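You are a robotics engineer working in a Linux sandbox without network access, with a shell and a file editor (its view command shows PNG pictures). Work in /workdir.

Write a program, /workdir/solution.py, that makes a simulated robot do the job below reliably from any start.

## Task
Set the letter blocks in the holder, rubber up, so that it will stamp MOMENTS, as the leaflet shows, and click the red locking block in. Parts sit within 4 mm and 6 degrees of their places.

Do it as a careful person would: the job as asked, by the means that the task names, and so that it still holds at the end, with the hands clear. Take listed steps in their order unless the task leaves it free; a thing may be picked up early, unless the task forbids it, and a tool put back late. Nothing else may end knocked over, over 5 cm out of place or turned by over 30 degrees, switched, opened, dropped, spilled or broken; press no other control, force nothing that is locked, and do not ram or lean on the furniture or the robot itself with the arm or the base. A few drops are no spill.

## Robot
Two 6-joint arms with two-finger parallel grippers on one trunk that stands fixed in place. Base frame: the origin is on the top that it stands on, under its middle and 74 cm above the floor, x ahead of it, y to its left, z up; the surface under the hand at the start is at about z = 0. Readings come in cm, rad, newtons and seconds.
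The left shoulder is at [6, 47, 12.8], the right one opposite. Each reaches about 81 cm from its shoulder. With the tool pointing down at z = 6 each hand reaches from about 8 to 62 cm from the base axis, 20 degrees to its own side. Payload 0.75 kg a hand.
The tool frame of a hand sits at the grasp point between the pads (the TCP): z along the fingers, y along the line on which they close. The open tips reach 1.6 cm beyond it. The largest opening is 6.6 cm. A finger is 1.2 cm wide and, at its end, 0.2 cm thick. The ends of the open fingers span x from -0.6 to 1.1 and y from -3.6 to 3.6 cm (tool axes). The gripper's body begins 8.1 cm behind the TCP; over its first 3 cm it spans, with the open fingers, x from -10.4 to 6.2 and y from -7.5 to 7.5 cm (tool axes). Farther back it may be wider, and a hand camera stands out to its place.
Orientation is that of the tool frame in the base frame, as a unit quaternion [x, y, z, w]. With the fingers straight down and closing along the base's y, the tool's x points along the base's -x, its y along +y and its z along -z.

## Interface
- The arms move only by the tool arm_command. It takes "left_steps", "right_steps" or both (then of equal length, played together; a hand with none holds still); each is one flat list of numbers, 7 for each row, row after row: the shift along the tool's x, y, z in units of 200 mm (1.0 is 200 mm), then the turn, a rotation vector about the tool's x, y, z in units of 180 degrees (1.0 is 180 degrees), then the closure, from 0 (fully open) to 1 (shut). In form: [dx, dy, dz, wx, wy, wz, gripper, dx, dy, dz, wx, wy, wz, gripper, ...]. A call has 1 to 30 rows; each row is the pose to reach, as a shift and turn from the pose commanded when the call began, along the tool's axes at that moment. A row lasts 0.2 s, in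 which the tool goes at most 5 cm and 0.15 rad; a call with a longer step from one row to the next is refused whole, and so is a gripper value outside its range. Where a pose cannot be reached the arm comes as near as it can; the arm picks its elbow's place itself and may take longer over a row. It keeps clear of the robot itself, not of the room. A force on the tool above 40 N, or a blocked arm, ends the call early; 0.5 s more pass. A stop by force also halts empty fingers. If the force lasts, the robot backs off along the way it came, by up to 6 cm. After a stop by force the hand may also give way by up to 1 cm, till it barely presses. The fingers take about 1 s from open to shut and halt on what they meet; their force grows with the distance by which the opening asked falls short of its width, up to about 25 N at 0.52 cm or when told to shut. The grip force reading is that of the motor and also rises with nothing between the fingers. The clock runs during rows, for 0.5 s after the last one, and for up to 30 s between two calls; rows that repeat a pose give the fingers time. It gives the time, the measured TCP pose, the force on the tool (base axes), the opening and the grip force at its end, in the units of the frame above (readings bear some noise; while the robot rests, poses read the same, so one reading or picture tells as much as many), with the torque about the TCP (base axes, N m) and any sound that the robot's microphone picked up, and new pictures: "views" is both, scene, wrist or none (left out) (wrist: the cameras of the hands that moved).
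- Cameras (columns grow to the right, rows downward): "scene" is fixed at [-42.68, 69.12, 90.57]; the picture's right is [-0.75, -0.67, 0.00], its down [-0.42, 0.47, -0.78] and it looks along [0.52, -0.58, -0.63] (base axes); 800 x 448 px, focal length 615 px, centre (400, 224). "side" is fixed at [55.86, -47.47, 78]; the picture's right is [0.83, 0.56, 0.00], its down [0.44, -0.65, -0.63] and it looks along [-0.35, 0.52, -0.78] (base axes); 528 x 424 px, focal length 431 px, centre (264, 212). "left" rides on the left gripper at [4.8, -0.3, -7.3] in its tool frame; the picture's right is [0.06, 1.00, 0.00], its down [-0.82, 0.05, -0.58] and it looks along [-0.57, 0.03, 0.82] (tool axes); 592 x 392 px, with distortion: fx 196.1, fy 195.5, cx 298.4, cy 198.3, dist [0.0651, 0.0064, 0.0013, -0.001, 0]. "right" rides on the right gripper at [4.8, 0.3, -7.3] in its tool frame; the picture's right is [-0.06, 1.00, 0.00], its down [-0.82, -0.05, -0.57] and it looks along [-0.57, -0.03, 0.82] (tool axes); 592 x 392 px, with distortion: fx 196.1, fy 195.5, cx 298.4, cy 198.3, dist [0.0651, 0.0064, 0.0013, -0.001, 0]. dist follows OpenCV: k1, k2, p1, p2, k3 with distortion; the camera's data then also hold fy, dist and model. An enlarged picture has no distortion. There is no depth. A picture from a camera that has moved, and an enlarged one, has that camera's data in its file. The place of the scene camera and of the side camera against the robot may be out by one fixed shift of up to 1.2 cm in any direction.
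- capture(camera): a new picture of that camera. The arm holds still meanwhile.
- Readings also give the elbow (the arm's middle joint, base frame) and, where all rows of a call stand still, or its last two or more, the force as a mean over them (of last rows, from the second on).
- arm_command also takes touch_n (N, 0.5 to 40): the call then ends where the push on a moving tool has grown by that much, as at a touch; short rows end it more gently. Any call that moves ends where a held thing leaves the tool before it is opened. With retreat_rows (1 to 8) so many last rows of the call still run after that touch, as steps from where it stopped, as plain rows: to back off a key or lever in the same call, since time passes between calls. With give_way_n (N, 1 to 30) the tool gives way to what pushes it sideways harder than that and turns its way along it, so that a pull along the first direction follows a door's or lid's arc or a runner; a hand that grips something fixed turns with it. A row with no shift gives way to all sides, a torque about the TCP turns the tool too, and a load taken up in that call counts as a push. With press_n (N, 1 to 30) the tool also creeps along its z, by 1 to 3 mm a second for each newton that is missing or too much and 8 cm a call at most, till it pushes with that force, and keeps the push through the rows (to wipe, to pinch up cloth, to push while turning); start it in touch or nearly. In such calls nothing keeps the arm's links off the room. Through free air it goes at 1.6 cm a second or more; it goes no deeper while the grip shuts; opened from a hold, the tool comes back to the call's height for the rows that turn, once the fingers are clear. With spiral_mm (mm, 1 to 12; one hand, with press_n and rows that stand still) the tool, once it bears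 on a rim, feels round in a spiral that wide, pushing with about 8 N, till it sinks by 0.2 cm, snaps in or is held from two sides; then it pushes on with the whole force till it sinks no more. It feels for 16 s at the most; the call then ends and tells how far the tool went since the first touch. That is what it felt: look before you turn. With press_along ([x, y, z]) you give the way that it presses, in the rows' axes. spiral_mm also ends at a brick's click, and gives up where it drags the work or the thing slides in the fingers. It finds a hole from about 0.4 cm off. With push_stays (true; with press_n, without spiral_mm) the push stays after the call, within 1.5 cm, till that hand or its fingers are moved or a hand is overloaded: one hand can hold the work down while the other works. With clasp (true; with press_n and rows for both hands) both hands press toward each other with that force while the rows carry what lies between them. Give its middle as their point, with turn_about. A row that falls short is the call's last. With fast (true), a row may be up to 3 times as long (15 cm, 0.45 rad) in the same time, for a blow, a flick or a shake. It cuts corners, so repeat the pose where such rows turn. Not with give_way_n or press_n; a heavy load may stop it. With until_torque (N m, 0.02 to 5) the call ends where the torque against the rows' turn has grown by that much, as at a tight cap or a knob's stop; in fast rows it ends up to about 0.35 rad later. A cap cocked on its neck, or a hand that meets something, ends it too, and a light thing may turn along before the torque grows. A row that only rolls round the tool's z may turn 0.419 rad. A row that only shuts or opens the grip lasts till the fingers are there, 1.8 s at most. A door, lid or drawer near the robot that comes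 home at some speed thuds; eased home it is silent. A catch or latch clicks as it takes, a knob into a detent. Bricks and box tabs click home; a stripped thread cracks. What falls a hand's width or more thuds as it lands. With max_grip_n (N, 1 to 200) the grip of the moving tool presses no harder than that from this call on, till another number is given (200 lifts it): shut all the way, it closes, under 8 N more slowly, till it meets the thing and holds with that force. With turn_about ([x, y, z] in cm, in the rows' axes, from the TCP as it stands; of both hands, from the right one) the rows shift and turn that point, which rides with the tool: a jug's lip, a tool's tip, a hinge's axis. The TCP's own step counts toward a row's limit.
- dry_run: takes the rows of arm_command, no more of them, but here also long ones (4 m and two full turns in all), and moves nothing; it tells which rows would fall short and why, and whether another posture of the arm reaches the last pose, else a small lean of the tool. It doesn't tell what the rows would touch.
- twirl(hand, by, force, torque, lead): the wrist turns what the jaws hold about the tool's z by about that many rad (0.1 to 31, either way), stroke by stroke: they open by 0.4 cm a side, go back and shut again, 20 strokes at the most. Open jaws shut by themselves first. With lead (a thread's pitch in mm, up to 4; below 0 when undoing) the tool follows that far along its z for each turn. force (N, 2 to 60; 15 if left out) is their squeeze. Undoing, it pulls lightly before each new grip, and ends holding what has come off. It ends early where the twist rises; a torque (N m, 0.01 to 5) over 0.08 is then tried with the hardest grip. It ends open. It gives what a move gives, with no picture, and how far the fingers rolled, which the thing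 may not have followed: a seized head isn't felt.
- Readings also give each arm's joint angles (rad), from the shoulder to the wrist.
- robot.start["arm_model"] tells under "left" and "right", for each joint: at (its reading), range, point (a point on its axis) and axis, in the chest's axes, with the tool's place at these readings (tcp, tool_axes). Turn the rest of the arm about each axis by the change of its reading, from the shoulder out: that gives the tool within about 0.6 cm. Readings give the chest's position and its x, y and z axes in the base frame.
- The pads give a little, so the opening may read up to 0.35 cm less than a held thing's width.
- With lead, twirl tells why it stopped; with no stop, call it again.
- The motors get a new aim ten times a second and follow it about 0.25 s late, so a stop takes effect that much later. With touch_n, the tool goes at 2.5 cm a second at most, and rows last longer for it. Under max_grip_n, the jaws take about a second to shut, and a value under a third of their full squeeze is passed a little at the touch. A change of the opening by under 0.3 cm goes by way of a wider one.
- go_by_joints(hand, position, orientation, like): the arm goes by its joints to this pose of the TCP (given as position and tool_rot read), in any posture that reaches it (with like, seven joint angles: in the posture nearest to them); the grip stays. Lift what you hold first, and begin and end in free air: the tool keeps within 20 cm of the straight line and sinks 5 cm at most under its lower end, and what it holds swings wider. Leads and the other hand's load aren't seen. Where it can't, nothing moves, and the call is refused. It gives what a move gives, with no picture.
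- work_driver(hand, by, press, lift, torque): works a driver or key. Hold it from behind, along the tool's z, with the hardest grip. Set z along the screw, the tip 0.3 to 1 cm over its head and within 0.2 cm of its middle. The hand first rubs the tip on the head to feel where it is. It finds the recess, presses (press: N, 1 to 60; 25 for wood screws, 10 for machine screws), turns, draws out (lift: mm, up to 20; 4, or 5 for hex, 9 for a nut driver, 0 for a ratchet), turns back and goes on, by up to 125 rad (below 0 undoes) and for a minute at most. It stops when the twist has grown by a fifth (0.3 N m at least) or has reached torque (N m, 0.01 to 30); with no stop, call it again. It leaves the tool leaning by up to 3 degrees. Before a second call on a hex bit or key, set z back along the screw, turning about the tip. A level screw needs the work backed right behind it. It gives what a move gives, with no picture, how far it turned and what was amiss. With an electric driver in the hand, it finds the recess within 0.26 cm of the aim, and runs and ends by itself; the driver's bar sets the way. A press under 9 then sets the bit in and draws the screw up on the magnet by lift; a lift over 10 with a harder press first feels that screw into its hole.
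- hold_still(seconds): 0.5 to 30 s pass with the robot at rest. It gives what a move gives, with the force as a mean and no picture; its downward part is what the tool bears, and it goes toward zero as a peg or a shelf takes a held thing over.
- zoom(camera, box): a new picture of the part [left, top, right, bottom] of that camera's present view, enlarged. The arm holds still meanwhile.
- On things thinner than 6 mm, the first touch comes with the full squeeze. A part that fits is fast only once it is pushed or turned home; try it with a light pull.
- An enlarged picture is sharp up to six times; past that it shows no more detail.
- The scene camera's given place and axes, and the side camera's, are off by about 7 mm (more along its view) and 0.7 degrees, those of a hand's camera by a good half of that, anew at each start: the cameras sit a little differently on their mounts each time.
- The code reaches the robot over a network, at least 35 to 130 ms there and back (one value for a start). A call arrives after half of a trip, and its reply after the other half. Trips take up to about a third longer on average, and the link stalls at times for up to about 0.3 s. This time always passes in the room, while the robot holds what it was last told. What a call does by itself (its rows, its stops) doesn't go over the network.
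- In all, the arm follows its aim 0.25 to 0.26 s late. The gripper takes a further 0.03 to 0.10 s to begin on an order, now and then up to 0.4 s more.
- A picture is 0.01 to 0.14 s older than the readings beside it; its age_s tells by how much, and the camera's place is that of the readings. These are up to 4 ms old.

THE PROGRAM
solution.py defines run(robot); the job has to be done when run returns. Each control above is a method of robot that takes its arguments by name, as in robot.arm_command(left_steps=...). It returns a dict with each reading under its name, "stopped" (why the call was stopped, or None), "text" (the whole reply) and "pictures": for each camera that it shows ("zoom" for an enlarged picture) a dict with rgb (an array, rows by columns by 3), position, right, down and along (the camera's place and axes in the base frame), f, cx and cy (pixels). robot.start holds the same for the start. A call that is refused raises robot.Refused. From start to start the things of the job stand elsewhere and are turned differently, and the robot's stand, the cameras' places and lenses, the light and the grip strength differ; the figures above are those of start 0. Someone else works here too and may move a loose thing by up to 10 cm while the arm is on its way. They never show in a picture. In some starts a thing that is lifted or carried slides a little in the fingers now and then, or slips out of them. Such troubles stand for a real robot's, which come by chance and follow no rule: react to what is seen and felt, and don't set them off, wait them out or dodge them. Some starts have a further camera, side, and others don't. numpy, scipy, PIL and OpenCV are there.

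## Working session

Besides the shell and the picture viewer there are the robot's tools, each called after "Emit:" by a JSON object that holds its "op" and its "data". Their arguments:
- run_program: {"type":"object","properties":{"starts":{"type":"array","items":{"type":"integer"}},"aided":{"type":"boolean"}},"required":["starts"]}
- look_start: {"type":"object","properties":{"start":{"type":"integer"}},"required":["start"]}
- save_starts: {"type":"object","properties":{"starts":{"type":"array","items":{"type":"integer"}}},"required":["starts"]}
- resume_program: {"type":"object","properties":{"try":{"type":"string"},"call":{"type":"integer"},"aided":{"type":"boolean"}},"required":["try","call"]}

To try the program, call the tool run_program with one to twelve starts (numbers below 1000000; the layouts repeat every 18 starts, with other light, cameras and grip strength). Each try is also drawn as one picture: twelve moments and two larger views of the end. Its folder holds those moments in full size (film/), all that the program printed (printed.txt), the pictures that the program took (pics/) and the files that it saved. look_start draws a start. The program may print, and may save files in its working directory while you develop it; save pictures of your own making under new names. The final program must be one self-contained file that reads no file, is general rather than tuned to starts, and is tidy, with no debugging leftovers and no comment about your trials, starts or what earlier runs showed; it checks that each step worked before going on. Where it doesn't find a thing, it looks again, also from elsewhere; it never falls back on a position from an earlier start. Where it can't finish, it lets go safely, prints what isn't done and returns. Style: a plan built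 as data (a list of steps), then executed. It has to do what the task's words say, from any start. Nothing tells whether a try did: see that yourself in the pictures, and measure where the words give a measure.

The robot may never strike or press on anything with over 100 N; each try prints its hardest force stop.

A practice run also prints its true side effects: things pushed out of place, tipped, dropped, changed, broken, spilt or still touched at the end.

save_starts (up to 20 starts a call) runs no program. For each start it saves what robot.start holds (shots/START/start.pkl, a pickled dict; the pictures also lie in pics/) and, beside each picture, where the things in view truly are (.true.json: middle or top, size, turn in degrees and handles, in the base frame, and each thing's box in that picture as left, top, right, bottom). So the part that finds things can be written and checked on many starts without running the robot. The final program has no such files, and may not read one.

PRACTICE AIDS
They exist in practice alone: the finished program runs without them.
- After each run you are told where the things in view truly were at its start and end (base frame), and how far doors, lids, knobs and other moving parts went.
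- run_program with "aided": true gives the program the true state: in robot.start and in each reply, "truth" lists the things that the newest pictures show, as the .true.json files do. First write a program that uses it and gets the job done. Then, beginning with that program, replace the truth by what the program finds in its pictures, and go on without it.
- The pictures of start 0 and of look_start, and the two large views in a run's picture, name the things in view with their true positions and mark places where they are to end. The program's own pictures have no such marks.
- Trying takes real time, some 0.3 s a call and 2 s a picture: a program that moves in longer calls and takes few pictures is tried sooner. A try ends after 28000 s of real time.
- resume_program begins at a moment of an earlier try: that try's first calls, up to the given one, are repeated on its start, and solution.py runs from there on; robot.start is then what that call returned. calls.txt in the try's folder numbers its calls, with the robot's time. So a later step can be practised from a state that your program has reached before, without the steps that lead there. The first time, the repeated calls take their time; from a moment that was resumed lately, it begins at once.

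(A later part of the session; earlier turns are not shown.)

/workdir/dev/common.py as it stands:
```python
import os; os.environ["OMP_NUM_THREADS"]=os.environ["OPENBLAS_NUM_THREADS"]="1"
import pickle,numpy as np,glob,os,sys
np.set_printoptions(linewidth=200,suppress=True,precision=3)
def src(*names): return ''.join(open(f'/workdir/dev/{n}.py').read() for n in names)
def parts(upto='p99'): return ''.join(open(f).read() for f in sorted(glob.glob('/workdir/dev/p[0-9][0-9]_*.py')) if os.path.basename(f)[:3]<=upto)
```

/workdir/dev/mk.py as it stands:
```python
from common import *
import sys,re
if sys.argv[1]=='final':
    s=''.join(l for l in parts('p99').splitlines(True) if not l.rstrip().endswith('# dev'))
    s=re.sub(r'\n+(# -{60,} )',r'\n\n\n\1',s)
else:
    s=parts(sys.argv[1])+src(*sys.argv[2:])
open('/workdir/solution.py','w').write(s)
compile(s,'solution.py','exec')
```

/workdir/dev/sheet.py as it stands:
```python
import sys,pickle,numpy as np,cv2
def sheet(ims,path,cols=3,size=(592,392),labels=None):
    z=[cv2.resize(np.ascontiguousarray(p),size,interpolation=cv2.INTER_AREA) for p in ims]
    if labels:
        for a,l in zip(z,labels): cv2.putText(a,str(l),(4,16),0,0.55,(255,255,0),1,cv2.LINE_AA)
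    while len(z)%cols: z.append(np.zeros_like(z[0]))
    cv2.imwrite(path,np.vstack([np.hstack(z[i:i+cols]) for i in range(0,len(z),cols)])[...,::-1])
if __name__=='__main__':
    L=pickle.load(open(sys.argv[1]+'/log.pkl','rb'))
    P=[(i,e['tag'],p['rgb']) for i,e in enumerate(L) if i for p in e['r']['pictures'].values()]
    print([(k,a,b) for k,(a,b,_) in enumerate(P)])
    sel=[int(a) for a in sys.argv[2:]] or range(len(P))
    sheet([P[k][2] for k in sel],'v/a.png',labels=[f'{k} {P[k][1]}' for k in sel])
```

Emit:
{"op": "run_program", "data": {"starts": [1038,1039,1040,1041,1042,1043,1044,1045,1046,1047,1048,1049]}}

```text
start 1038: the program ran to its end; ended at 991 s after 503 calls; force stops 0; side effects: none; picture: runs/051_start1038/film.png
truly, at the start (base frame, cm): pink letter block middle [25.4, -35.6, 2.0], turned 64.0 degrees; yellow letter block middle [11.8, 14.6, 2.0], turned -135.0 degrees; pink letter block middle [35.2, 4.0, 2.0], turned -175.0 degrees; green letter block middle [7.8, -7.6, 1.4], turned -71.0 degrees; blue letter block middle [26.9, 23.7, 2.0], turned -149.0 degrees; orange letter block middle [28.6, -7.6, 2.0], turned 132.0 degrees; white letter block middle [33.1, -13.7, 2.0], turned 129.0 degrees; red locking block middle [41.4, -22.4, 1.0], turned -43.0 degrees; grey letter block middle [25.0, -26.0, 2.0], turned -78.0 degrees; purple letter block middle [31.0, -2.5, 2.0], turned -95.0 degrees; title stamp leaflet middle [53.4, -7.7, 13.3], turned -90.0 degrees; letter stamp holder middle [20.5, -6.0, 1.8], turned -90.0 degrees; blue project board middle [25.0, -6.0, 0.7], turned -90.0 degrees; pink twine spool middle [57.5, -60.0, 2.5], turned 90.0 degrees
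truly, at the end (base frame, cm): pink letter block middle [20.5, -14.7, 3.2], turned -90.0 degrees; yellow letter block middle [20.4, -11.8, 3.2], turned 90.0 degrees; pink letter block middle [20.4, -8.9, 3.2], turned -90.0 degrees; green letter block middle [20.4, -6.1, 3.2], turned -90.0 degrees; blue letter block middle [20.4, -3.6, 3.2], turned 90.0 degrees; orange letter block middle [20.4, -1.1, 3.2], turned -90.0 degrees; white letter block middle [20.4, 1.1, 3.2], turned -90.0 degrees; red locking block middle [20.4, 3.2, 3.1], turned 90.0 degrees; grey letter block middle [25.0, -26.0, 2.0], turned -78.0 degrees; folded cream baby top middle [35.3, 68.6, 3.4], turned -89.0 degrees; folded blue baby top middle [35.4, 68.8, 1.4], turned -91.0 degrees; cream keepsake tray middle [35.2, 69.0, 1.3], turned -90.0 degrees; green twine spool middle [56.5, 49.0, 2.5], turned 90.0 degrees; pink twine spool middle [57.5, -60.0, 2.5], turned 90.0 degrees; letter stamp holder middle [20.4, -6.0, 1.8], turned -90.0 degrees; blue project board middle [25.0, -6.0, 0.7], turned -90.0 degrees
set M in slot 1: M has slid in the fingers
set M in slot 1: M is no longer where it was
set O in slot 2: something is in the way of the left hand
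Done: the row stamps MOMENTS and is locked.

start 1039: the program ran to its end; ended at 780 s after 388 calls; force stops 0; side effects: none; picture: runs/051_start1039/film.png
truly, at the start (base frame, cm): pink letter block middle [29.5, 13.4, 2.0], turned 83.0 degrees; yellow letter block middle [34.8, -21.3, 2.0], turned 107.0 degrees; pink letter block middle [24.2, 37.6, 1.4], turned -148.0 degrees; green letter block middle [43.2, -20.3, 2.0], turned 86.0 degrees; blue letter block middle [42.5, 16.5, 2.0], turned 124.0 degrees; orange letter block middle [22.0, -35.5, 1.2], turned 65.0 degrees; white letter block middle [32.3, -40.6, 1.4], turned -30.0 degrees; red locking block middle [42.5, -8.5, 1.9], turned 41.0 degrees; letter stamp holder middle [25.5, -1.0, 1.8], turned -90.0 degrees; blue project board middle [30.0, -1.0, 0.7], turned -90.0 degrees; grey letter block middle [30.0, -21.0, 2.0], turned -78.0 degrees; purple letter block middle [36.0, 2.5, 2.0], turned -95.0 degrees; title stamp leaflet middle [58.0, -1.0, 13.3], turned -90.0 degrees
truly, at the end (base frame, cm): pink letter block middle [25.4, -9.6, 3.2], turned -90.0 degrees; yellow letter block middle [25.4, -6.7, 3.2], turned 90.0 degrees; pink letter block middle [25.4, -3.8, 3.2], turned -90.0 degrees; green letter block middle [25.4, -1.1, 3.2], turned -90.0 degrees; blue letter block middle [25.4, 1.3, 3.2], turned 90.0 degrees; orange letter block middle [25.4, 3.7, 3.2], turned -90.0 degrees; white letter block middle [25.4, 5.9, 3.2], turned -90.0 degrees; red locking block middle [25.5, 8.3, 3.1], turned 90.0 degrees; grey letter block middle [30.0, -21.0, 2.0], turned -78.0 degrees; folded cream baby top middle [40.2, 73.6, 3.4], turned -89.0 degrees; folded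 blue baby top middle [40.4, 73.8, 1.4], turned -91.0 degrees; cream keepsake tray middle [40.2, 74.0, 1.3], turned -90.0 degrees; green twine spool middle [61.5, 54.0, 2.5], turned 90.0 degrees; pink twine spool middle [62.5, -55.0, 2.5], turned 90.0 degrees
set S in slot 7: something is in the way of the right hand
Done: the row stamps MOMENTS and is locked.

start 1040: the program ran to its end; ended at 552 s after 280 calls; force stops 0; side effects: none; picture: runs/051_start1040/film.png
truly, at the start (base frame, cm): pink letter block middle [29.4, -23.5, 2.0], turned -125.0 degrees; yellow letter block middle [48.4, -16.9, 2.0], turned 145.0 degrees; pink letter block middle [40.0, 21.6, 2.0], turned 78.0 degrees; green letter block middle [48.0, -4.6, 2.0], turned -49.0 degrees; blue letter block middle [20.7, 9.0, 1.8], turned 132.0 degrees; orange letter block middle [20.0, -14.7, 1.7], turned -113.0 degrees; white letter block middle [38.5, 13.8, 2.0], turned 170.0 degrees; red locking block middle [45.4, 11.3, 1.9], turned 37.0 degrees; letter stamp holder middle [30.5, -6.0, 1.8], turned -90.0 degrees; blue project board middle [35.0, -6.0, 0.7], turned -90.0 degrees; purple letter block middle [41.0, -2.5, 2.0], turned -95.0 degrees; grey letter block middle [35.0, -26.0, 2.0], turned -78.0 degrees; title stamp leaflet middle [63.2, -1.9, 13.3], turned -89.0 degrees
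truly, at the end (base frame, cm): pink letter block middle [30.4, -14.6, 3.2], turned -90.0 degrees; yellow letter block middle [30.5, -11.7, 3.2], turned -90.0 degrees; pink letter block middle [30.5, -8.8, 3.2], turned -90.0 degrees; green letter block middle [30.5, -6.2, 3.2], turned -90.0 degrees; blue letter block middle [30.4, -3.8, 3.2], turned -89.0 degrees; orange letter block middle [30.4, -1.4, 3.2], turned -89.0 degrees; white letter block middle [30.5, 0.8, 3.2], turned -89.0 degrees; red locking block middle [30.4, 3.2, 3.1], turned -90.0 degrees; grey letter block middle [35.0, -26.0, 2.0], turned -78.0 degrees; folded cream baby top middle [45.3, 68.6, 3.4], turned -89.0 degrees; folded blue baby top middle [45.4, 68.8, 1.4], turned -91.0 degrees; cream keepsake tray middle [45.2, 69.0, 1.3], turned -90.0 degrees; letter stamp holder middle [30.4, -6.0, 1.8], turned -90.0 degrees; blue project board middle [35.0, -6.1, 0.7], turned -90.0 degrees; green twine spool middle [66.5, 49.0, 2.5], turned 90.0 degrees
Done: the row stamps MOMENTS and is locked.

start 1041: the program ran to its end; ended at 1018 s after 526 calls; force stops 0; side effects: none; picture: runs/051_start1041/film.png
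truly, at the start (base frame, cm): pink letter block middle [35.3, -4.5, 1.7], turned 62.0 degrees; yellow letter block middle [34.3, -19.1, 1.8], turned 84.0 degrees; pink letter block middle [31.5, 4.7, 2.0], turned -117.0 degrees; green letter block middle [3.4, -7.7, 1.4], turned -4.0 degrees; blue letter block middle [17.3, 14.9, 2.0], turned -34.0 degrees; orange letter block middle [15.3, -27.6, 2.0], turned -174.0 degrees; white letter block middle [7.5, -14.3, 2.0], turned -26.0 degrees; red locking block middle [3.5, 12.2, 1.0], turned -151.0 degrees; title stamp leaflet middle [48.3, -0.2, 13.3], turned -91.0 degrees; grey letter block middle [20.0, -21.0, 2.0], turned -78.0 degrees; purple letter block middle [26.0, 2.5, 2.0], turned -95.0 degrees; blue project board middle [20.0, -1.0, 0.7], turned -90.0 degrees; letter stamp holder middle [15.5, -1.0, 1.8], turned -90.0 degrees
truly, at the end (base frame, cm): pink letter block middle [15.4, -9.6, 3.2], turned -90.0 degrees; yellow letter block middle [15.4, -6.7, 3.2], turned 90.0 degrees; pink letter block middle [15.4, -3.8, 3.2], turned -90.0 degrees; green letter block middle [15.4, -1.1, 3.2], turned -90.0 degrees; blue letter block middle [15.4, 1.5, 3.2], turned 90.0 degrees; orange letter block middle [15.4, 4.0, 3.2], turned -90.0 degrees; white letter block middle [15.4, 6.2, 3.2], turned -90.0 degrees; red locking block middle [15.4, 8.3, 3.1], turned -90.0 degrees; grey letter block middle [20.0, -21.0, 2.0], turned -78.0 degrees; green twine spool middle [51.5, 54.0, 2.5], turned 90.0 degrees; pink twine spool middle [52.5, -55.0, 2.5], turned 90.0 degrees; folded cream baby top middle [30.3, 73.6, 3.4], turned -89.0 degrees; folded blue baby top middle [30.4, 73.8, 1.4], turned -91.0 degrees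; cream keepsake tray middle [30.2, 74.0, 1.3], turned -90.0 degrees
set O in slot 2: the right arm was stopped: stopped in row 8 (right hand): the held thing left the tool; the commanded pose is now the measured one
set M in slot 3: M has slid in the fingers
set E in slot 4: the right arm was stopped: out of reach
Done: the row stamps MOMENTS and is locked.

start 1042: the program ran to its end; ended at 637 s after 336 calls; force stops 0; side effects: none; picture: runs/051_start1042/film.png
truly, at the start (base frame, cm): pink letter block middle [23.0, -44.8, 1.4], turned 76.0 degrees; yellow letter block middle [31.6, -13.5, 2.0], turned 139.0 degrees; pink letter block middle [29.2, 4.5, 2.0], turned 57.0 degrees; green letter block middle [26.4, -30.2, 2.0], turned 4.0 degrees; blue letter block middle [25.2, 19.2, 2.0], turned 162.0 degrees; orange letter block middle [25.9, -22.9, 2.0], turned -124.0 degrees; white letter block middle [1.4, -32.2, 1.4], turned 122.0 degrees; red locking block middle [10.3, 22.3, 1.9], turned -110.0 degrees; green twine spool middle [51.5, 49.0, 2.5], turned 90.0 degrees; folded cream baby top middle [30.3, 68.6, 3.4], turned -89.0 degrees; pink twine spool middle [52.5, -60.0, 2.5], turned 90.0 degrees; grey letter block middle [20.0, -26.0, 2.0], turned -78.0 degrees; folded blue baby top middle [30.4, 68.8, 1.4], turned -91.0 degrees; cream keepsake tray middle [30.2, 69.0, 1.3], turned -90.0 degrees; title stamp leaflet middle [48.0, -5.8, 13.3], turned -88.0 degrees
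truly, at the end (base frame, cm): pink letter block middle [15.4, -14.8, 3.2], turned -90.0 degrees; yellow letter block middle [15.4, -11.9, 3.2], turned -90.0 degrees; pink letter block middle [15.4, -9.0, 3.2], turned -90.0 degrees; green letter block middle [15.3, -6.3, 3.2], turned -90.0 degrees; blue letter block middle [15.4, -3.9, 3.2], turned -90.0 degrees; orange letter block middle [15.3, -1.3, 3.2], turned -90.0 degrees; white letter block middle [15.4, 0.9, 3.2], turned -90.0 degrees; red locking block middle [15.4, 3.1, 3.1], turned 90.0 degrees; grey letter block middle [20.0, -26.0, 2.0], turned -78.0 degrees; folded cream baby top middle [30.3, 68.6, 3.4], turned -89.0 degrees; green twine spool middle [51.5, 49.0, 2.5], turned 90.0 degrees; folded blue baby top middle [30.4, 68.8, 1.4], turned -91.0 degrees; cream keepsake tray middle [30.2, 69.0, 1.3], turned -90.0 degrees; pink twine spool middle [52.5, -60.0, 2.5], turned 90.0 degrees; blue project board middle [20.0, -6.0, 0.7], turned -90.0 degrees; letter stamp holder middle [15.4, -6.1, 1.8], turned -90.0 degrees
set T in slot 6: T is no longer where it was
Done: the row stamps MOMENTS and is locked.

start 1043: the program ran to its end; ended at 724 s after 365 calls; force stops 0; side effects: none; picture: runs/051_start1043/film.png
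truly, at the start (base frame, cm): pink letter block middle [34.4, -28.3, 2.0], turned -173.0 degrees; yellow letter block middle [18.8, 19.9, 2.0], turned -119.0 degrees; pink letter block middle [15.8, 25.5, 1.9], turned 5.0 degrees; green letter block middle [41.1, -25.5, 2.0], turned 166.0 degrees; blue letter block middle [18.2, -11.1, 2.0], turned 105.0 degrees; orange letter block middle [42.7, 1.8, 2.0], turned -130.0 degrees; white letter block middle [37.4, 17.9, 2.0], turned 95.0 degrees; red locking block middle [15.3, -1.1, 1.6], turned 49.0 degrees; grey letter block middle [30.0, -21.0, 2.0], turned -78.0 degrees; letter stamp holder middle [25.5, -1.0, 1.8], turned -90.0 degrees; blue project board middle [30.0, -1.0, 0.7], turned -90.0 degrees; purple letter block middle [36.0, 2.5, 2.0], turned -95.0 degrees; title stamp leaflet middle [57.8, -0.9, 13.3], turned -90.0 degrees
truly, at the end (base frame, cm): pink letter block middle [25.4, -9.8, 3.2], turned -90.0 degrees; yellow letter block middle [25.4, -6.9, 3.2], turned 90.0 degrees; pink letter block middle [25.4, -4.0, 3.2], turned -90.0 degrees; green letter block middle [25.4, -1.3, 3.2], turned -90.0 degrees; blue letter block middle [25.4, 1.2, 3.2], turned -91.0 degrees; orange letter block middle [25.4, 3.7, 3.2], turned -91.0 degrees; white letter block middle [25.4, 5.9, 3.2], turned -91.0 degrees; red locking block middle [25.4, 8.1, 3.1], turned 89.0 degrees; grey letter block middle [30.0, -21.0, 2.0], turned -78.0 degrees; folded cream baby top middle [40.3, 73.6, 3.4], turned -89.0 degrees; folded blue baby top middle [40.4, 73.8, 1.4], turned -91.0 degrees; cream keepsake tray middle [40.2, 74.0, 1.3], turned -90.0 degrees; green twine spool middle [61.5, 54.0, 2.5], turned 90.0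 degrees; pink twine spool middle [62.5, -55.0, 2.5], turned 90.0 degrees
set E in slot 4: E is not in sight
set T in slot 6: something is in the way of the right hand
Done: the row stamps MOMENTS and is locked.

start 1044: the program ran to its end; ended at 574 s after 302 calls; force stops 0; side effects: none; picture: runs/051_start1044/film.png
truly, at the start (base frame, cm): pink letter block middle [41.2, -10.0, 2.0], turned 141.0 degrees; yellow letter block middle [35.2, -8.0, 2.0], turned 76.0 degrees; pink letter block middle [23.0, 25.3, 2.0], turned -119.0 degrees; green letter block middle [35.7, -31.1, 2.0], turned 131.0 degrees; blue letter block middle [12.1, -8.0, 1.4], turned -3.0 degrees; orange letter block middle [38.2, -18.8, 2.0], turned -98.0 degrees; white letter block middle [31.3, 6.9, 2.0], turned 62.0 degrees; red locking block middle [45.3, -2.4, 1.3], turned 89.0 degrees; purple letter block middle [36.0, 2.5, 2.0], turned -95.0 degrees; blue project board middle [30.0, -1.0, 0.7], turned -90.0 degrees; letter stamp holder middle [25.5, -1.0, 1.8], turned -90.0 degrees; grey letter block middle [30.0, -21.0, 2.0], turned -78.0 degrees; title stamp leaflet middle [58.6, 3.5, 13.3], turned -91.0 degrees
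truly, at the end (base frame, cm): pink letter block middle [25.4, -9.6, 3.2], turned -90.0 degrees; yellow letter block middle [25.4, -6.7, 3.2], turned -90.0 degrees; pink letter block middle [25.4, -3.8, 3.2], turned -90.0 degrees; green letter block middle [25.4, -1.1, 3.2], turned -90.0 degrees; blue letter block middle [25.4, 1.3, 3.2], turned -90.0 degrees; orange letter block middle [25.4, 3.7, 3.2], turned -90.0 degrees; white letter block middle [25.4, 5.9, 3.2], turned -90.0 degrees; red locking block middle [25.4, 8.2, 3.1], turned 90.0 degrees; grey letter block middle [30.0, -21.0, 2.0], turned -78.0 degrees; folded cream baby top middle [40.2, 73.6, 3.4], turned -89.0 degrees; folded blue baby top middle [40.4, 73.8, 1.4], turned -91.0 degrees; cream keepsake tray middle [40.2, 74.0, 1.3], turned -90.0 degrees; green twine spool middle [61.5, 54.0, 2.5], turned 90.0 degrees; pink twine spool middle [62.5, -55.0, 2.5], turned 90.0 degrees
Done: the row stamps MOMENTS and is locked.

start 1045: the program ran to its end; ended at 765 s after 373 calls; force stops 0; side effects: none; picture: runs/051_start1045/film.png
truly, at the start (base frame, cm): pink letter block middle [5.6, -24.3, 1.8], turned 178.0 degrees; yellow letter block middle [5.7, 16.6, 1.8], turned 88.0 degrees; pink letter block middle [22.0, 24.1, 2.0], turned -177.0 degrees; green letter block middle [24.7, -10.6, 2.0], turned 168.0 degrees; blue letter block middle [13.0, 30.6, 2.0], turned -77.0 degrees; orange letter block middle [21.9, -39.5, 1.4], turned -160.0 degrees; white letter block middle [12.8, -34.9, 1.6], turned 43.0 degrees; red locking block middle [35.7, 12.5, 1.0], turned 166.0 degrees; title stamp leaflet middle [48.0, -1.0, 13.3], turned -90.0 degrees; purple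 letter block middle [26.0, 2.5, 2.0], turned -95.0 degrees; grey letter block middle [20.0, -21.0, 2.0], turned -78.0 degrees; blue project board middle [20.0, -1.0, 0.7], turned -90.0 degrees; letter stamp holder middle [15.5, -1.0, 1.8], turned -90.0 degrees; pink twine spool middle [52.5, -55.0, 2.5], turned 90.0 degrees
truly, at the end (base frame, cm): pink letter block middle [15.4, -9.7, 3.2], turned -90.0 degrees; yellow letter block middle [15.4, -6.8, 3.2], turned -90.0 degrees; pink letter block middle [15.4, -3.9, 3.2], turned -90.0 degrees; green letter block middle [15.4, -1.2, 3.2], turned -90.0 degrees; blue letter block middle [15.4, 1.3, 3.2], turned -90.0 degrees; orange letter block middle [15.4, 3.8, 3.2], turned -90.0 degrees; white letter block middle [15.4, 6.0, 3.2], turned -90.0 degrees; red locking block middle [15.4, 8.1, 3.1], turned 90.0 degrees; grey letter block middle [20.0, -21.0, 2.0], turned -78.0 degrees; green twine spool middle [51.5, 54.0, 2.5], turned 90.0 degrees; pink twine spool middle [52.5, -55.0, 2.5], turned 90.0 degrees; folded cream baby top middle [30.3, 73.6, 3.4], turned -89.0 degrees; folded blue baby top middle [30.4, 73.8, 1.4], turned -91.0 degrees; cream keepsake tray middle [30.2, 74.0, 1.3], turned -90.0 degrees
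set S in slot 7: there is no way to take hold of S
Done: the row stamps MOMENTS and is locked.

start 1046: the program ran to its end; ended at 586 s after 301 calls; force stops 0; side effects: none; picture: runs/051_start1046/film.png
truly, at the start (base frame, cm): pink letter block middle [33.1, -34.8, 1.7], turned 167.0 degrees; yellow letter block middle [35.5, 25.2, 2.0], turned -73.0 degrees; pink letter block middle [29.9, 23.8, 2.0], turned -60.0 degrees; green letter block middle [33.4, -15.7, 2.0], turned -93.0 degrees; blue letter block middle [25.1, 18.3, 2.0], turned 39.0 degrees; orange letter block middle [44.3, 9.0, 1.8], turned 75.0 degrees; white letter block middle [19.7, -13.1, 2.0], turned 14.0 degrees; red locking block middle [14.0, -1.0, 1.3], turned -12.0 degrees; grey letter block middle [30.0, -21.0, 2.0], turned -78.0 degrees; purple letter block middle [36.0, 2.5, 2.0], turned -95.0 degrees; letter stamp holder middle [25.5, -1.0, 1.8], turned -90.0 degrees; blue project board middle [30.0, -1.0, 0.7], turned -90.0 degrees; title stamp leaflet middle [58.0, -1.0, 13.3], turned -90.0 degrees
truly, at the end (base frame, cm): pink letter block middle [25.4, -9.8, 3.2], turned -90.0 degrees; yellow letter block middle [25.4, -6.9, 3.2], turned 90.0 degrees; pink letter block middle [25.4, -4.0, 3.2], turned -90.0 degrees; green letter block middle [25.4, -1.3, 3.2], turned -90.0 degrees; blue letter block middle [25.4, 1.3, 3.2], turned -90.0 degrees; orange letter block middle [25.4, 3.7, 3.2], turned -90.0 degrees; white letter block middle [25.4, 5.9, 3.2], turned -90.0 degrees; red locking block middle [25.4, 8.1, 3.1], turned 90.0 degrees; grey letter block middle [30.0, -21.0, 2.0], turned -78.0 degrees; folded cream baby top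 middle [40.3, 73.6, 3.4], turned -89.0 degrees; folded blue baby top middle [40.4, 73.8, 1.4], turned -91.0 degrees; cream keepsake tray middle [40.2, 74.0, 1.3], turned -90.0 degrees; green twine spool middle [61.5, 54.0, 2.5], turned 90.0 degrees; pink twine spool middle [62.5, -55.0, 2.5], turned 90.0 degrees
Done: the row stamps MOMENTS and is locked.

start 1047: the program ran to its end; ended at 563 s after 287 calls; force stops 0; side effects: none; picture: runs/051_start1047/film.png
truly, at the start (base frame, cm): pink letter block middle [18.2, -6.3, 2.0], turned -47.0 degrees; yellow letter block middle [10.7, 27.8, 1.4], turned -21.0 degrees; pink letter block middle [28.9, 27.6, 1.7], turned -44.0 degrees; green letter block middle [42.7, -21.0, 2.0], turned 61.0 degrees; blue letter block middle [15.1, 6.2, 1.7], turned -91.0 degrees; orange letter block middle [27.9, 9.9, 2.0], turned -106.0 degrees; white letter block middle [41.7, 11.9, 2.0], turned 167.0 degrees; red locking block middle [41.2, -1.6, 1.9], turned 116.0 degrees; purple letter block middle [36.0, -2.5, 2.0], turned -95.0 degrees; blue project board middle [30.0, -6.0, 0.7], turned -90.0 degrees; letter stamp holder middle [25.5, -6.0, 1.8], turned -90.0 degrees; title stamp leaflet middle [58.2, -5.2, 13.3], turned -89.0 degrees; grey letter block middle [30.0, -26.0, 2.0], turned -78.0 degrees
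truly, at the end (base frame, cm): pink letter block middle [25.4, -14.7, 3.2], turned -90.0 degrees; yellow letter block middle [25.4, -11.8, 3.2], turned 90.0 degrees; pink letter block middle [25.4, -8.9, 3.2], turned -90.0 degrees; green letter block middle [25.4, -6.3, 3.2], turned -90.0 degrees; blue letter block middle [25.4, -3.8, 3.2], turned -90.0 degrees; orange letter block middle [25.4, -1.3, 3.2], turned -90.0 degrees; white letter block middle [25.4, 0.9, 3.2], turned -90.0 degrees; red locking block middle [25.4, 3.1, 3.1], turned 89.0 degrees; grey letter block middle [30.0, -26.0, 2.0], turned -78.0 degrees; folded cream baby top middle [40.2, 68.6, 3.4], turned -89.0 degrees; folded blue baby top middle [40.4, 68.8, 1.4], turned -91.0 degrees; cream keepsake tray middle [40.2, 69.0, 1.3], turned -90.0 degrees; green twine spool middle [61.5, 49.0, 2.5], turned 90.0 degrees; letter stamp holder middle [25.4, -6.0, 1.8], turned -90.0 degrees; pink twine spool middle [62.5, -60.0, 2.5], turned 90.0 degrees; blue project board middle [30.0, -6.0, 0.7], turned -90.0 degrees
Done: the row stamps MOMENTS and is locked.

start 1048: the program ran to its end; ended at 593 s after 295 calls; force stops 0; side effects: none; picture: runs/051_start1048/film.png
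truly, at the start (base frame, cm): pink letter block middle [46.2, -11.6, 2.0], turned 106.0 degrees; yellow letter block middle [48.1, 1.2, 2.0], turned 162.0 degrees; pink letter block middle [20.6, 21.1, 1.8], turned -11.0 degrees; green letter block middle [47.6, -22.0, 2.0], turned -52.0 degrees; blue letter block middle [45.8, 19.8, 2.0], turned -80.0 degrees; orange letter block middle [46.1, 14.6, 2.0], turned 65.0 degrees; white letter block middle [15.9, -0.5, 1.4], turned 23.0 degrees; red locking block middle [35.7, 28.2, 1.0], turned -67.0 degrees; letter stamp holder middle [30.5, -6.0, 1.8], turned -90.0 degrees; blue project board middle [35.0, -6.0, 0.7], turned -90.0 degrees; purple letter block middle [41.0, -2.5, 2.0], turned -95.0 degrees; grey letter block middle [35.0, -26.0, 2.0], turned -78.0 degrees; title stamp leaflet middle [63.4, -7.4, 13.3], turned -91.0 degrees
truly, at the end (base frame, cm): pink letter block middle [30.4, -14.8, 3.2], turned -90.0 degrees; yellow letter block middle [30.5, -11.9, 3.2], turned 90.0 degrees; pink letter block middle [30.5, -9.0, 3.2], turned -90.0 degrees; green letter block middle [30.4, -6.3, 3.2], turned -90.0 degrees; blue letter block middle [30.4, -3.7, 3.2], turned -90.0 degrees; orange letter block middle [30.5, -1.3, 3.2], turned -90.0 degrees; white letter block middle [30.5, 0.9, 3.2], turned -90.0 degrees; red locking block middle [30.4, 3.1, 3.1], turned 90.0 degrees; grey letter block middle [35.0, -26.1, 2.0], turned -78.0 degrees; folded cream baby top middle [45.2, 68.6, 3.4], turned -89.0 degrees; folded blue baby top middle [45.4, 68.8, 1.4], turned -91.0 degrees; cream keepsake tray middle [45.2, 69.0, 1.3], turned -90.0 degrees; letter stamp holder middle [30.4, -6.1, 1.8], turned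 -90.0 degrees; green twine spool middle [66.5, 49.0, 2.5], turned 90.0 degrees; blue project board middle [35.0, -6.0, 0.7], turned -90.0 degrees
Done: the row stamps MOMENTS and is locked.

start 1049: the program ran to its end; ended at 525 s after 280 calls; force stops 0; side effects: none; picture: runs/051_start1049/film.png
truly, at the start (base frame, cm): pink letter block middle [6.6, 7.5, 2.0], turned -95.0 degrees; yellow letter block middle [8.8, -14.0, 2.0], turned -81.0 degrees; pink letter block middle [12.5, 29.6, 2.0], turned -34.0 degrees; green letter block middle [4.9, -9.5, 1.7], turned -163.0 degrees; blue letter block middle [8.7, -0.7, 2.0], turned 76.0 degrees; orange letter block middle [29.7, 20.5, 2.0], turned -78.0 degrees; white letter block middle [23.4, -29.8, 2.0], turned -86.0 degrees; red locking block middle [23.8, -6.5, 1.9], turned -158.0 degrees; title stamp leaflet middle [47.8, -0.8, 13.3], turned -88.0 degrees; purple letter block middle [26.0, 2.5, 2.0], turned -95.0 degrees; grey letter block middle [20.0, -21.0, 2.0], turned -78.0 degrees; blue project board middle [20.0, -1.0, 0.7], turned -90.0 degrees; letter stamp holder middle [15.5, -1.0, 1.8], turned -90.0 degrees; green twine spool middle [51.5, 54.0, 2.5], turned 90.0 degrees
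truly, at the end (base frame, cm): pink letter block middle [15.4, -9.7, 3.2], turned -90.0 degrees; yellow letter block middle [15.4, -6.8, 3.2], turned 90.0 degrees; pink letter block middle [15.4, -3.9, 3.2], turned -90.0 degrees; green letter block middle [15.4, -1.3, 3.2], turned -90.0 degrees; blue letter block middle [15.4, 1.1, 3.2], turned 90.0 degrees; orange letter block middle [15.4, 3.5, 3.2], turned -90.0 degrees; white letter block middle [15.4, 6.0, 3.2], turned -90.0 degrees; red locking block middle [15.4, 8.1, 3.1], turned -90.0 degrees; grey letter block middle [20.0, -21.1, 2.0], turned -78.0 degrees; green twine spool middle [51.5, 54.0, 2.5], turned 90.0 degrees; pink twine spool middle [52.5, -55.0, 2.5], turned 90.0 degrees; folded cream baby top middle [30.2, 73.6, 3.4], turned -89.0 degrees; folded blue baby top middle [30.4, 73.8, 1.4], turned -91.0 degrees; cream keepsake tray middle [30.2, 74.0, 1.3], turned -90.0 degrees
Done: the row stamps MOMENTS and is locked.
```

```bash
cd /workdir; ls runs/051_start1041 runs/051_start1041/film; cat dev/pics.py
```

```text
runs/051_start1041:
calls.txt
film
film.png
pics
printed.txt
solution.py

runs/051_start1041/film:
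00_0s.png
01_40s.png
02_85s.png
03_123s.png
04_176s.png
05_250s.png
06_347s.png
07_482s.png
08_661s.png
09_774s.png
10_909s.png
11_1018s.png
import sys,glob,cv2
sys.path.insert(0,'/workdir/dev')
from sheet import sheet
run=sys.argv[1]; F=[sorted(glob.glob(f'/workdir/runs/{run}/pics/{int(n):03d}_*.png'))[0] for n in sys.argv[2:]]
sheet([cv2.imread(f)[...,::-1] for f in F],'/workdir/v/a.png',cols=4 if len(F)>9 else 3,size=(444,294) if len(F)>9 else (592,392),labels=[f.split('/')[-1][:-4] for f in F])
```

View /workdir/runs/051_start1041/film.png

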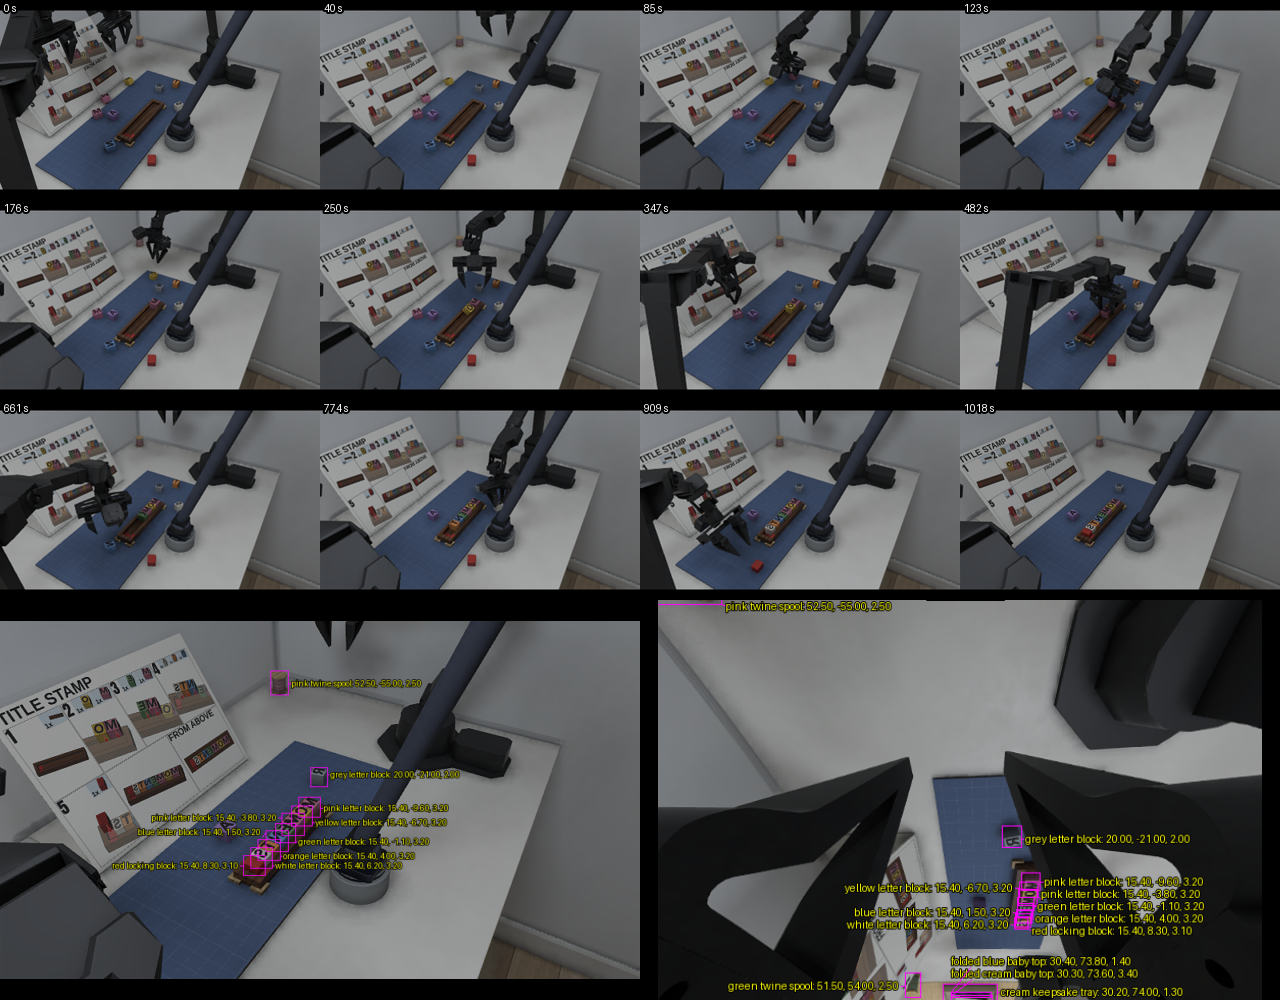

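```bash
cd /workdir/runs; head -c 1200 051_start1039/calls.txt; echo; cat 051_start1039/printed.txt; ls 051_start1039/pics | wc -l; awk 'length<400' 051_start1039/calls.txt | sed -n '235,275p' | cut -c1-200
```

```text
1 0.8 s go_by_joints
2 6.4 s arm_command
3 7.3 s go_by_joints
4 13.3 s arm_command
5 15.1 s arm_command
6 15.2 s capture
7 17.6 s arm_command
8 17.7 s capture
9 19.9 s arm_command
10 20.0 s capture
11 22.4 s arm_command
12 22.6 s capture
13 25.4 s arm_command
14 25.5 s capture
15 28.1 s arm_command
16 29.9 s arm_command
17 30.1 s capture
18 32.5 s arm_command
19 32.6 s capture
20 34.8 s arm_command
21 34.9 s capture
22 37.3 s arm_command
23 37.4 s capture
24 40.3 s arm_command
25 40.4 s capture
26 54.4 s arm_command
27 57.8 s arm_command
28 57.9 s zoom
29 61.3 s arm_command
30 63.3 s arm_command
31 63.4 s zoom
32 65.9 s arm_command
33 66.0 s zoom
34 68.1 s arm_command
35 69.7 s arm_command
36 69.8 s zoom
37 72.1 s arm_command
38 74.5 s arm_command
39 81.2 s arm_command
40 83.0 s arm_command
41 83.1 s zoom
42 85.4 s arm_command
43 87.0 s arm_command
44 87.1 s zoom
45 88.8 s arm_command
46 90.4 s arm_command
47 92.0 s arm_command
48 93.7 s arm_command
49 95.3 s arm_command
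50 99.7 s arm_command
51 101.7 s arm_command
52 103.7 s arm_command
53 105.3 s arm_command
54 106.9 s arm_command
55 108.9 s arm_command
56 109.0 s zoom
57 115.8 s arm_command
58 119.0 s arm_command
59 122.0 s arm_
set S in slot 7: something is in the way of the right hand
Done: the row stamps MOMENTS and is locked.
212
235 482.0 s arm_command
236 483.6 s arm_command
237 485.2 s arm_command
238 486.9 s arm_command
239 488.5 s arm_command
240 492.9 s arm_command
241 494.9 s arm_command
242 496.7 s arm_command
243 498.3 s arm_command
244 500.6 s arm_command
245 502.6 s arm_command
246 502.7 s zoom
247 509.4 s arm_command
248 512.4 s arm_command
249 514.9 s arm_command
250 515.0 s zoom
251 519.1 s arm_command
252 519.2 s zoom
253 521.8 s arm_command
254 523.4 s arm_command
255 523.5 s zoom
256 525.6 s arm_command
257 525.7 s zoom
258 527.4 s arm_command
259 529.0 s arm_command
260 531.4 s arm_command
261 533.8 s arm_command
262 539.7 s arm_command
263 539.8 s zoom
264 542.3 s arm_command
265 543.9 s arm_command
266 545.9 s arm_command
267 548.2 s arm_command
268 550.0 s arm_command
269 550.1 s zoom
270 552.2 s arm_command
271 553.8 s arm_command
272 555.5 s arm_command
273 557.3 s arm_command
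274 560.3 s arm_command
275 562.6 s arm_command
```

```bash
cd /workdir/dev; python mk.py p99 rec; cat rec.py | head -70
```

```text
NOTES = []
CLOCK = [None]


def note(*words, fit=None, holder=None, picture=None):
    log = CLOCK[0].log if CLOCK[0] else []
    text = f"[{len(log) - 1}] " + " ".join(str(word) for word in words).replace("np.float64", "").replace("'", "")
    shown = fit or holder
    if shown is not None and picture is not None:
        model = fit.kind.edges if fit else bench_edges
        edges = model(apply(invert(shown.pose), picture.eye), 10)
        points = apply(shown.pose, edges.points)
        NOTES.append((text, len(log) - 1, picture.project(points[picture.sees(points)]).astype(np.float32), shown.pose, (picture.arm.name, picture.arm.balance, picture.pose, picture.tool, picture.gap, picture.boxes)))
    else:
        NOTES.append((text, len(log) - 1, None, None, None))


class Recorder:
    def __init__(self, robot):
        self._robot, self.start, self.Refused, self.log = robot, robot.start, robot.Refused, [("start", {}, robot.start)]

    def __getattr__(self, name):
        def call(**arguments):
            try:
                reply = getattr(self._robot, name)(**arguments)
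            except self.Refused as refusal:
                self.log.append((name, arguments, str(refusal)))
                raise
            self.log.append((name, arguments, reply))
            return reply
        return call


plain_run = run


def run(robot):
    import pickle, builtins
    np.set_printoptions(linewidth=200, suppress=True, precision=3)
    robot = CLOCK[0] = Recorder(robot)
    globals()["print"] = lambda *words: (note("PRINT", *words), builtins.print(f"[{len(robot.log) - 1}]", *words))
    try:
        plain_run(robot)
    finally:
        builtins.print("sounds:", *[f"{i}:{r['heard']}" for i, (_, _, r) in enumerate(robot.log) if isinstance(r, dict) and r.get("heard")])
        pickle.dump(robot.log, open("log.pkl", "wb"))
        pickle.dump(NOTES, open("notes.pkl", "wb"))
        open("notes.txt", "w").write("\n".join(one[0] for one in NOTES) + "\n")
```

Emit:
{"op": "run_program", "data": {"starts": [1038,1039,1041,1043,1045], "aided": true}}

```text
start 1038: the program ran to its end; ended at 743 s after 359 calls; force stops 0; side effects: none; picture: runs/052_start1038/film.png
truly, at the start (base frame, cm): pink letter block middle [25.4, -35.6, 2.0], turned 64.0 degrees; yellow letter block middle [11.8, 14.6, 2.0], turned -135.0 degrees; pink letter block middle [35.2, 4.0, 2.0], turned -175.0 degrees; green letter block middle [7.8, -7.6, 1.4], turned -71.0 degrees; blue letter block middle [26.9, 23.7, 2.0], turned -149.0 degrees; orange letter block middle [28.6, -7.6, 2.0], turned 132.0 degrees; white letter block middle [33.1, -13.7, 2.0], turned 129.0 degrees; red locking block middle [41.4, -22.4, 1.0], turned -43.0 degrees; grey letter block middle [25.0, -26.0, 2.0], turned -78.0 degrees; purple letter block middle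 [31.0, -2.5, 2.0], turned -95.0 degrees; title stamp leaflet middle [53.4, -7.7, 13.3], turned -90.0 degrees; letter stamp holder middle [20.5, -6.0, 1.8], turned -90.0 degrees; blue project board middle [25.0, -6.0, 0.7], turned -90.0 degrees; pink twine spool middle [57.5, -60.0, 2.5], turned 90.0 degrees
truly, at the end (base frame, cm): pink letter block middle [20.4, -14.6, 3.2], turned -90.0 degrees; yellow letter block middle [20.5, -11.7, 3.2], turned 90.0 degrees; pink letter block middle [20.5, -8.8, 3.2], turned -90.0 degrees; green letter block middle [20.4, -6.1, 3.2], turned -90.0 degrees; blue letter block middle [20.5, -3.8, 3.2], turned 90.0 degrees; orange letter block middle [20.4, -1.1, 3.2], turned -90.0 degrees; white letter block middle [20.4, 1.2, 3.2], turned -90.0 degrees; red locking block middle [20.4, 3.2, 3.1], turned 90.0 degrees; grey letter block middle [25.0, -26.0, 2.0], turned -78.0 degrees; folded cream baby top middle [35.3, 68.6, 3.4], turned -89.0 degrees; folded blue baby top middle [35.4, 68.8, 1.4], turned -91.0 degrees; cream keepsake tray middle [35.2, 69.0, 1.3], turned -90.0 degrees; green twine spool middle [56.5, 49.0, 2.5], turned 90.0 degrees; pink twine spool middle [57.5, -60.0, 2.5], turned 90.0 degrees; letter stamp holder middle [20.4, -6.0, 1.8], turned -90.0 degrees; blue project board middle [25.0, -6.0, 0.7], turned -90.0 degrees
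[359] Done: the row stamps MOMENTS and is locked.
sounds: 346:snap

start 1039: the program ran to its end; ended at 641 s after 319 calls; force stops 0; side effects: none; picture: runs/052_start1039/film.png
truly, at the start (base frame, cm): pink letter block middle [29.5, 13.4, 2.0], turned 83.0 degrees; yellow letter block middle [34.8, -21.3, 2.0], turned 107.0 degrees; pink letter block middle [24.2, 37.6, 1.4], turned -148.0 degrees; green letter block middle [43.2, -20.3, 2.0], turned 86.0 degrees; blue letter block middle [42.5, 16.5, 2.0], turned 124.0 degrees; orange letter block middle [22.0, -35.5, 1.2], turned 65.0 degrees; white letter block middle [32.3, -40.6, 1.4], turned -30.0 degrees; red locking block middle [42.5, -8.5, 1.9], turned 41.0 degrees; letter stamp holder middle [25.5, -1.0, 1.8], turned -90.0 degrees; blue project board middle [30.0, -1.0, 0.7], turned -90.0 degrees; grey letter block middle [30.0, -21.0, 2.0], turned -78.0 degrees; purple letter block middle [36.0, 2.5, 2.0], turned -95.0 degrees; title stamp leaflet middle [58.0, -1.0, 13.3], turned -90.0 degrees
truly, at the end (base frame, cm): pink letter block middle [25.4, -9.6, 3.2], turned -90.0 degrees; yellow letter block middle [25.4, -6.7, 3.2], turned 90.0 degrees; pink letter block middle [25.4, -3.8, 3.2], turned -90.0 degrees; green letter block middle [25.4, -1.0, 3.2], turned -90.0 degrees; blue letter block middle [25.4, 1.5, 3.2], turned 89.0 degrees; orange letter block middle [25.4, 3.9, 3.2], turned -91.0 degrees; white letter block middle [25.4, 6.1, 3.2], turned -91.0 degrees; red locking block middle [25.4, 8.3, 3.1], turned 90.0 degrees; grey letter block middle [30.0, -21.0, 2.0], turned -78.0 degrees; folded cream baby top middle [40.2, 73.6, 3.4], turned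 -89.0 degrees; folded blue baby top middle [40.4, 73.8, 1.4], turned -91.0 degrees; cream keepsake tray middle [40.2, 74.0, 1.3], turned -90.0 degrees; green twine spool middle [61.5, 54.0, 2.5], turned 90.0 degrees; pink twine spool middle [62.5, -55.0, 2.5], turned 90.0 degrees
[319] Done: the row stamps MOMENTS and is locked.
sounds: 307:snap

start 1041: the program ran to its end; ended at 425 s after 230 calls; force stops 0; side effects: set e3 is still touched; picture: runs/052_start1041/film.png
truly, at the start (base frame, cm): pink letter block middle [35.3, -4.5, 1.7], turned 62.0 degrees; yellow letter block middle [34.3, -19.1, 1.8], turned 84.0 degrees; pink letter block middle [31.5, 4.7, 2.0], turned -117.0 degrees; green letter block middle [3.4, -7.7, 1.4], turned -4.0 degrees; blue letter block middle [17.3, 14.9, 2.0], turned -34.0 degrees; orange letter block middle [15.3, -27.6, 2.0], turned -174.0 degrees; white letter block middle [7.5, -14.3, 2.0], turned -26.0 degrees; red locking block middle [3.5, 12.2, 1.0], turned -151.0 degrees; title stamp leaflet middle [48.3, -0.2, 13.3], turned -91.0 degrees; grey letter block middle [20.0, -21.0, 2.0], turned -78.0 degrees; purple letter block middle [26.0, 2.5, 2.0], turned -95.0 degrees; blue project board middle [20.0, -1.0, 0.7], turned -90.0 degrees; letter stamp holder middle [15.5, -1.0, 1.8], turned -90.0 degrees
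truly, at the end (base frame, cm): pink letter block middle [15.4, -9.8, 3.2], turned -90.0 degrees; yellow letter block middle [15.4, -6.9, 3.2], turned -90.0 degrees; pink letter block middle [15.4, -3.9, 3.2], turned -90.0 degrees; green letter block middle [3.4, -7.6, 1.6], turned -4.0 degrees; blue letter block middle [17.3, 14.9, 2.0], turned -34.0 degrees; orange letter block middle [15.3, -27.6, 2.0], turned -174.0 degrees; white letter block middle [7.5, -14.3, 2.0], turned -26.0 degrees; red locking block middle [3.5, 12.2, 1.0], turned -151.0 degrees; letter stamp holder middle [15.4, -1.1, 1.8], turned -90.0 degrees; blue project board middle [20.0, -1.0, 0.7], turned -90.0 degrees; grey letter block middle [20.0, -21.0, 2.0], turned -78.0 degrees; purple letter block middle [26.0, 2.5, 2.0], turned -95.0 degrees
[42] set M in slot 1: the right arm was stopped: stopped in row 7 (right hand): the held thing left the tool; the commanded pose is now the measured one
[218] set E in slot 4: the right arm was stopped: out of reach
[219] set E in slot 4: the right arm was stopped: out of reach
[220] set E in slot 4: the right arm was stopped: out of reach
[221] set E in slot 4: the right arm was stopped: out of reach
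[222] set E in slot 4: the right arm was stopped: out of reach
[223] set E in slot 4: the right arm was stopped: out of reach
[224] set E in slot 4: the right arm was stopped: out of reach
[225] set E in slot 4: the right arm was stopped: out of reach
[226] set E in slot 4: the right arm was stopped: out of reach
[227] set E in slot 4: the right arm was stopped: out of reach
[228] let go: the right arm was stopped: out of reach
[229] let go: the right arm was stopped: out of reach
[230] let go: the right arm was stopped: out of reach
[230] Not done: set E in slot 4; set N in slot 5; set T in slot 6; set S in slot 7; check the letters; click the red locking block in; check the whole row; take the hands clear
sounds:

start 1043: the program ran to its end; ended at 558 s after 275 calls; force stops 0; side effects: none; picture: runs/052_start1043/film.png
truly, at the start (base frame, cm): pink letter block middle [34.4, -28.3, 2.0], turned -173.0 degrees; yellow letter block middle [18.8, 19.9, 2.0], turned -119.0 degrees; pink letter block middle [15.8, 25.5, 1.9], turned 5.0 degrees; green letter block middle [41.1, -25.5, 2.0], turned 166.0 degrees; blue letter block middle [18.2, -11.1, 2.0], turned 105.0 degrees; orange letter block middle [42.7, 1.8, 2.0], turned -130.0 degrees; white letter block middle [37.4, 17.9, 2.0], turned 95.0 degrees; red locking block middle [15.3, -1.1, 1.6], turned 49.0 degrees; grey letter block middle [30.0, -21.0, 2.0], turned -78.0 degrees; letter stamp holder middle [25.5, -1.0, 1.8], turned -90.0 degrees; blue project board middle [30.0, -1.0, 0.7], turned -90.0 degrees; purple letter block middle [36.0, 2.5, 2.0], turned -95.0 degrees; title stamp leaflet middle [57.8, -0.9, 13.3], turned -90.0 degrees
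truly, at the end (base frame, cm): pink letter block middle [25.4, -9.8, 3.2], turned -90.0 degrees; yellow letter block middle [25.4, -6.9, 3.2], turned 90.0 degrees; pink letter block middle [25.4, -4.0, 3.2], turned -90.0 degrees; green letter block middle [25.4, -1.3, 3.2], turned -90.0 degrees; blue letter block middle [25.4, 1.2, 3.2], turned -90.0 degrees; orange letter block middle [25.4, 3.6, 3.2], turned -90.0 degrees; white letter block middle [25.4, 5.8, 3.2], turned -90.0 degrees; red locking block middle [25.4, 8.1, 3.1], turned 90.0 degrees; grey letter block middle [30.0, -21.0, 2.0], turned -78.0 degrees; folded cream baby top middle [40.3, 73.6, 3.4], turned -89.0 degrees; folded blue baby top middle [40.4, 73.8, 1.4], turned -91.0 degrees; cream keepsake tray middle [40.2, 74.0, 1.3], turned -90.0 degrees; green twine spool middle [61.5, 54.0, 2.5], turned 90.0 degrees; pink twine spool middle [62.5, -55.0, 2.5], turned 90.0 degrees
[275] Done: the row stamps MOMENTS and is locked.
sounds: 261:snap

start 1045: the program ran to its end; ended at 756 s after 365 calls; force stops 0; side effects: none; picture: runs/052_start1045/film.png
truly, at the start (base frame, cm): pink letter block middle [5.6, -24.3, 1.8], turned 178.0 degrees; yellow letter block middle [5.7, 16.6, 1.8], turned 88.0 degrees; pink letter block middle [22.0, 24.1, 2.0], turned -177.0 degrees; green letter block middle [24.7, -10.6, 2.0], turned 168.0 degrees; blue letter block middle [13.0, 30.6, 2.0], turned -77.0 degrees; orange letter block middle [21.9, -39.5, 1.4], turned -160.0 degrees; white letter block middle [12.8, -34.9, 1.6], turned 43.0 degrees; red locking block middle [35.7, 12.5, 1.0], turned 166.0 degrees; title stamp leaflet middle [48.0, -1.0, 13.3], turned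 -90.0 degrees; purple letter block middle [26.0, 2.5, 2.0], turned -95.0 degrees; grey letter block middle [20.0, -21.0, 2.0], turned -78.0 degrees; blue project board middle [20.0, -1.0, 0.7], turned -90.0 degrees; letter stamp holder middle [15.5, -1.0, 1.8], turned -90.0 degrees; pink twine spool middle [52.5, -55.0, 2.5], turned 90.0 degrees
truly, at the end (base frame, cm): pink letter block middle [15.4, -9.7, 3.2], turned -90.0 degrees; yellow letter block middle [15.4, -6.8, 3.2], turned -90.0 degrees; pink letter block middle [15.4, -3.9, 3.2], turned -90.0 degrees; green letter block middle [15.4, -1.2, 3.2], turned -90.0 degrees; blue letter block middle [15.4, 1.4, 3.2], turned -90.0 degrees; orange letter block middle [15.5, 3.8, 3.2], turned -90.0 degrees; white letter block middle [15.4, 6.0, 3.2], turned -90.0 degrees; red locking block middle [15.4, 8.1, 3.1], turned 90.0 degrees; grey letter block middle [20.0, -21.0, 2.0], turned -78.0 degrees; green twine spool middle [51.5, 54.0, 2.5], turned 90.0 degrees; pink twine spool middle [52.5, -55.0, 2.5], turned 90.0 degrees; folded cream baby top middle [30.3, 73.6, 3.4], turned -89.0 degrees; folded blue baby top middle [30.4, 73.8, 1.4], turned -91.0 degrees; cream keepsake tray middle [30.2, 74.0, 1.3], turned -90.0 degrees
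[30] set M in slot 1: M is not in sight
[365] Done: the row stamps MOMENTS and is locked.
sounds: 352:snap
```

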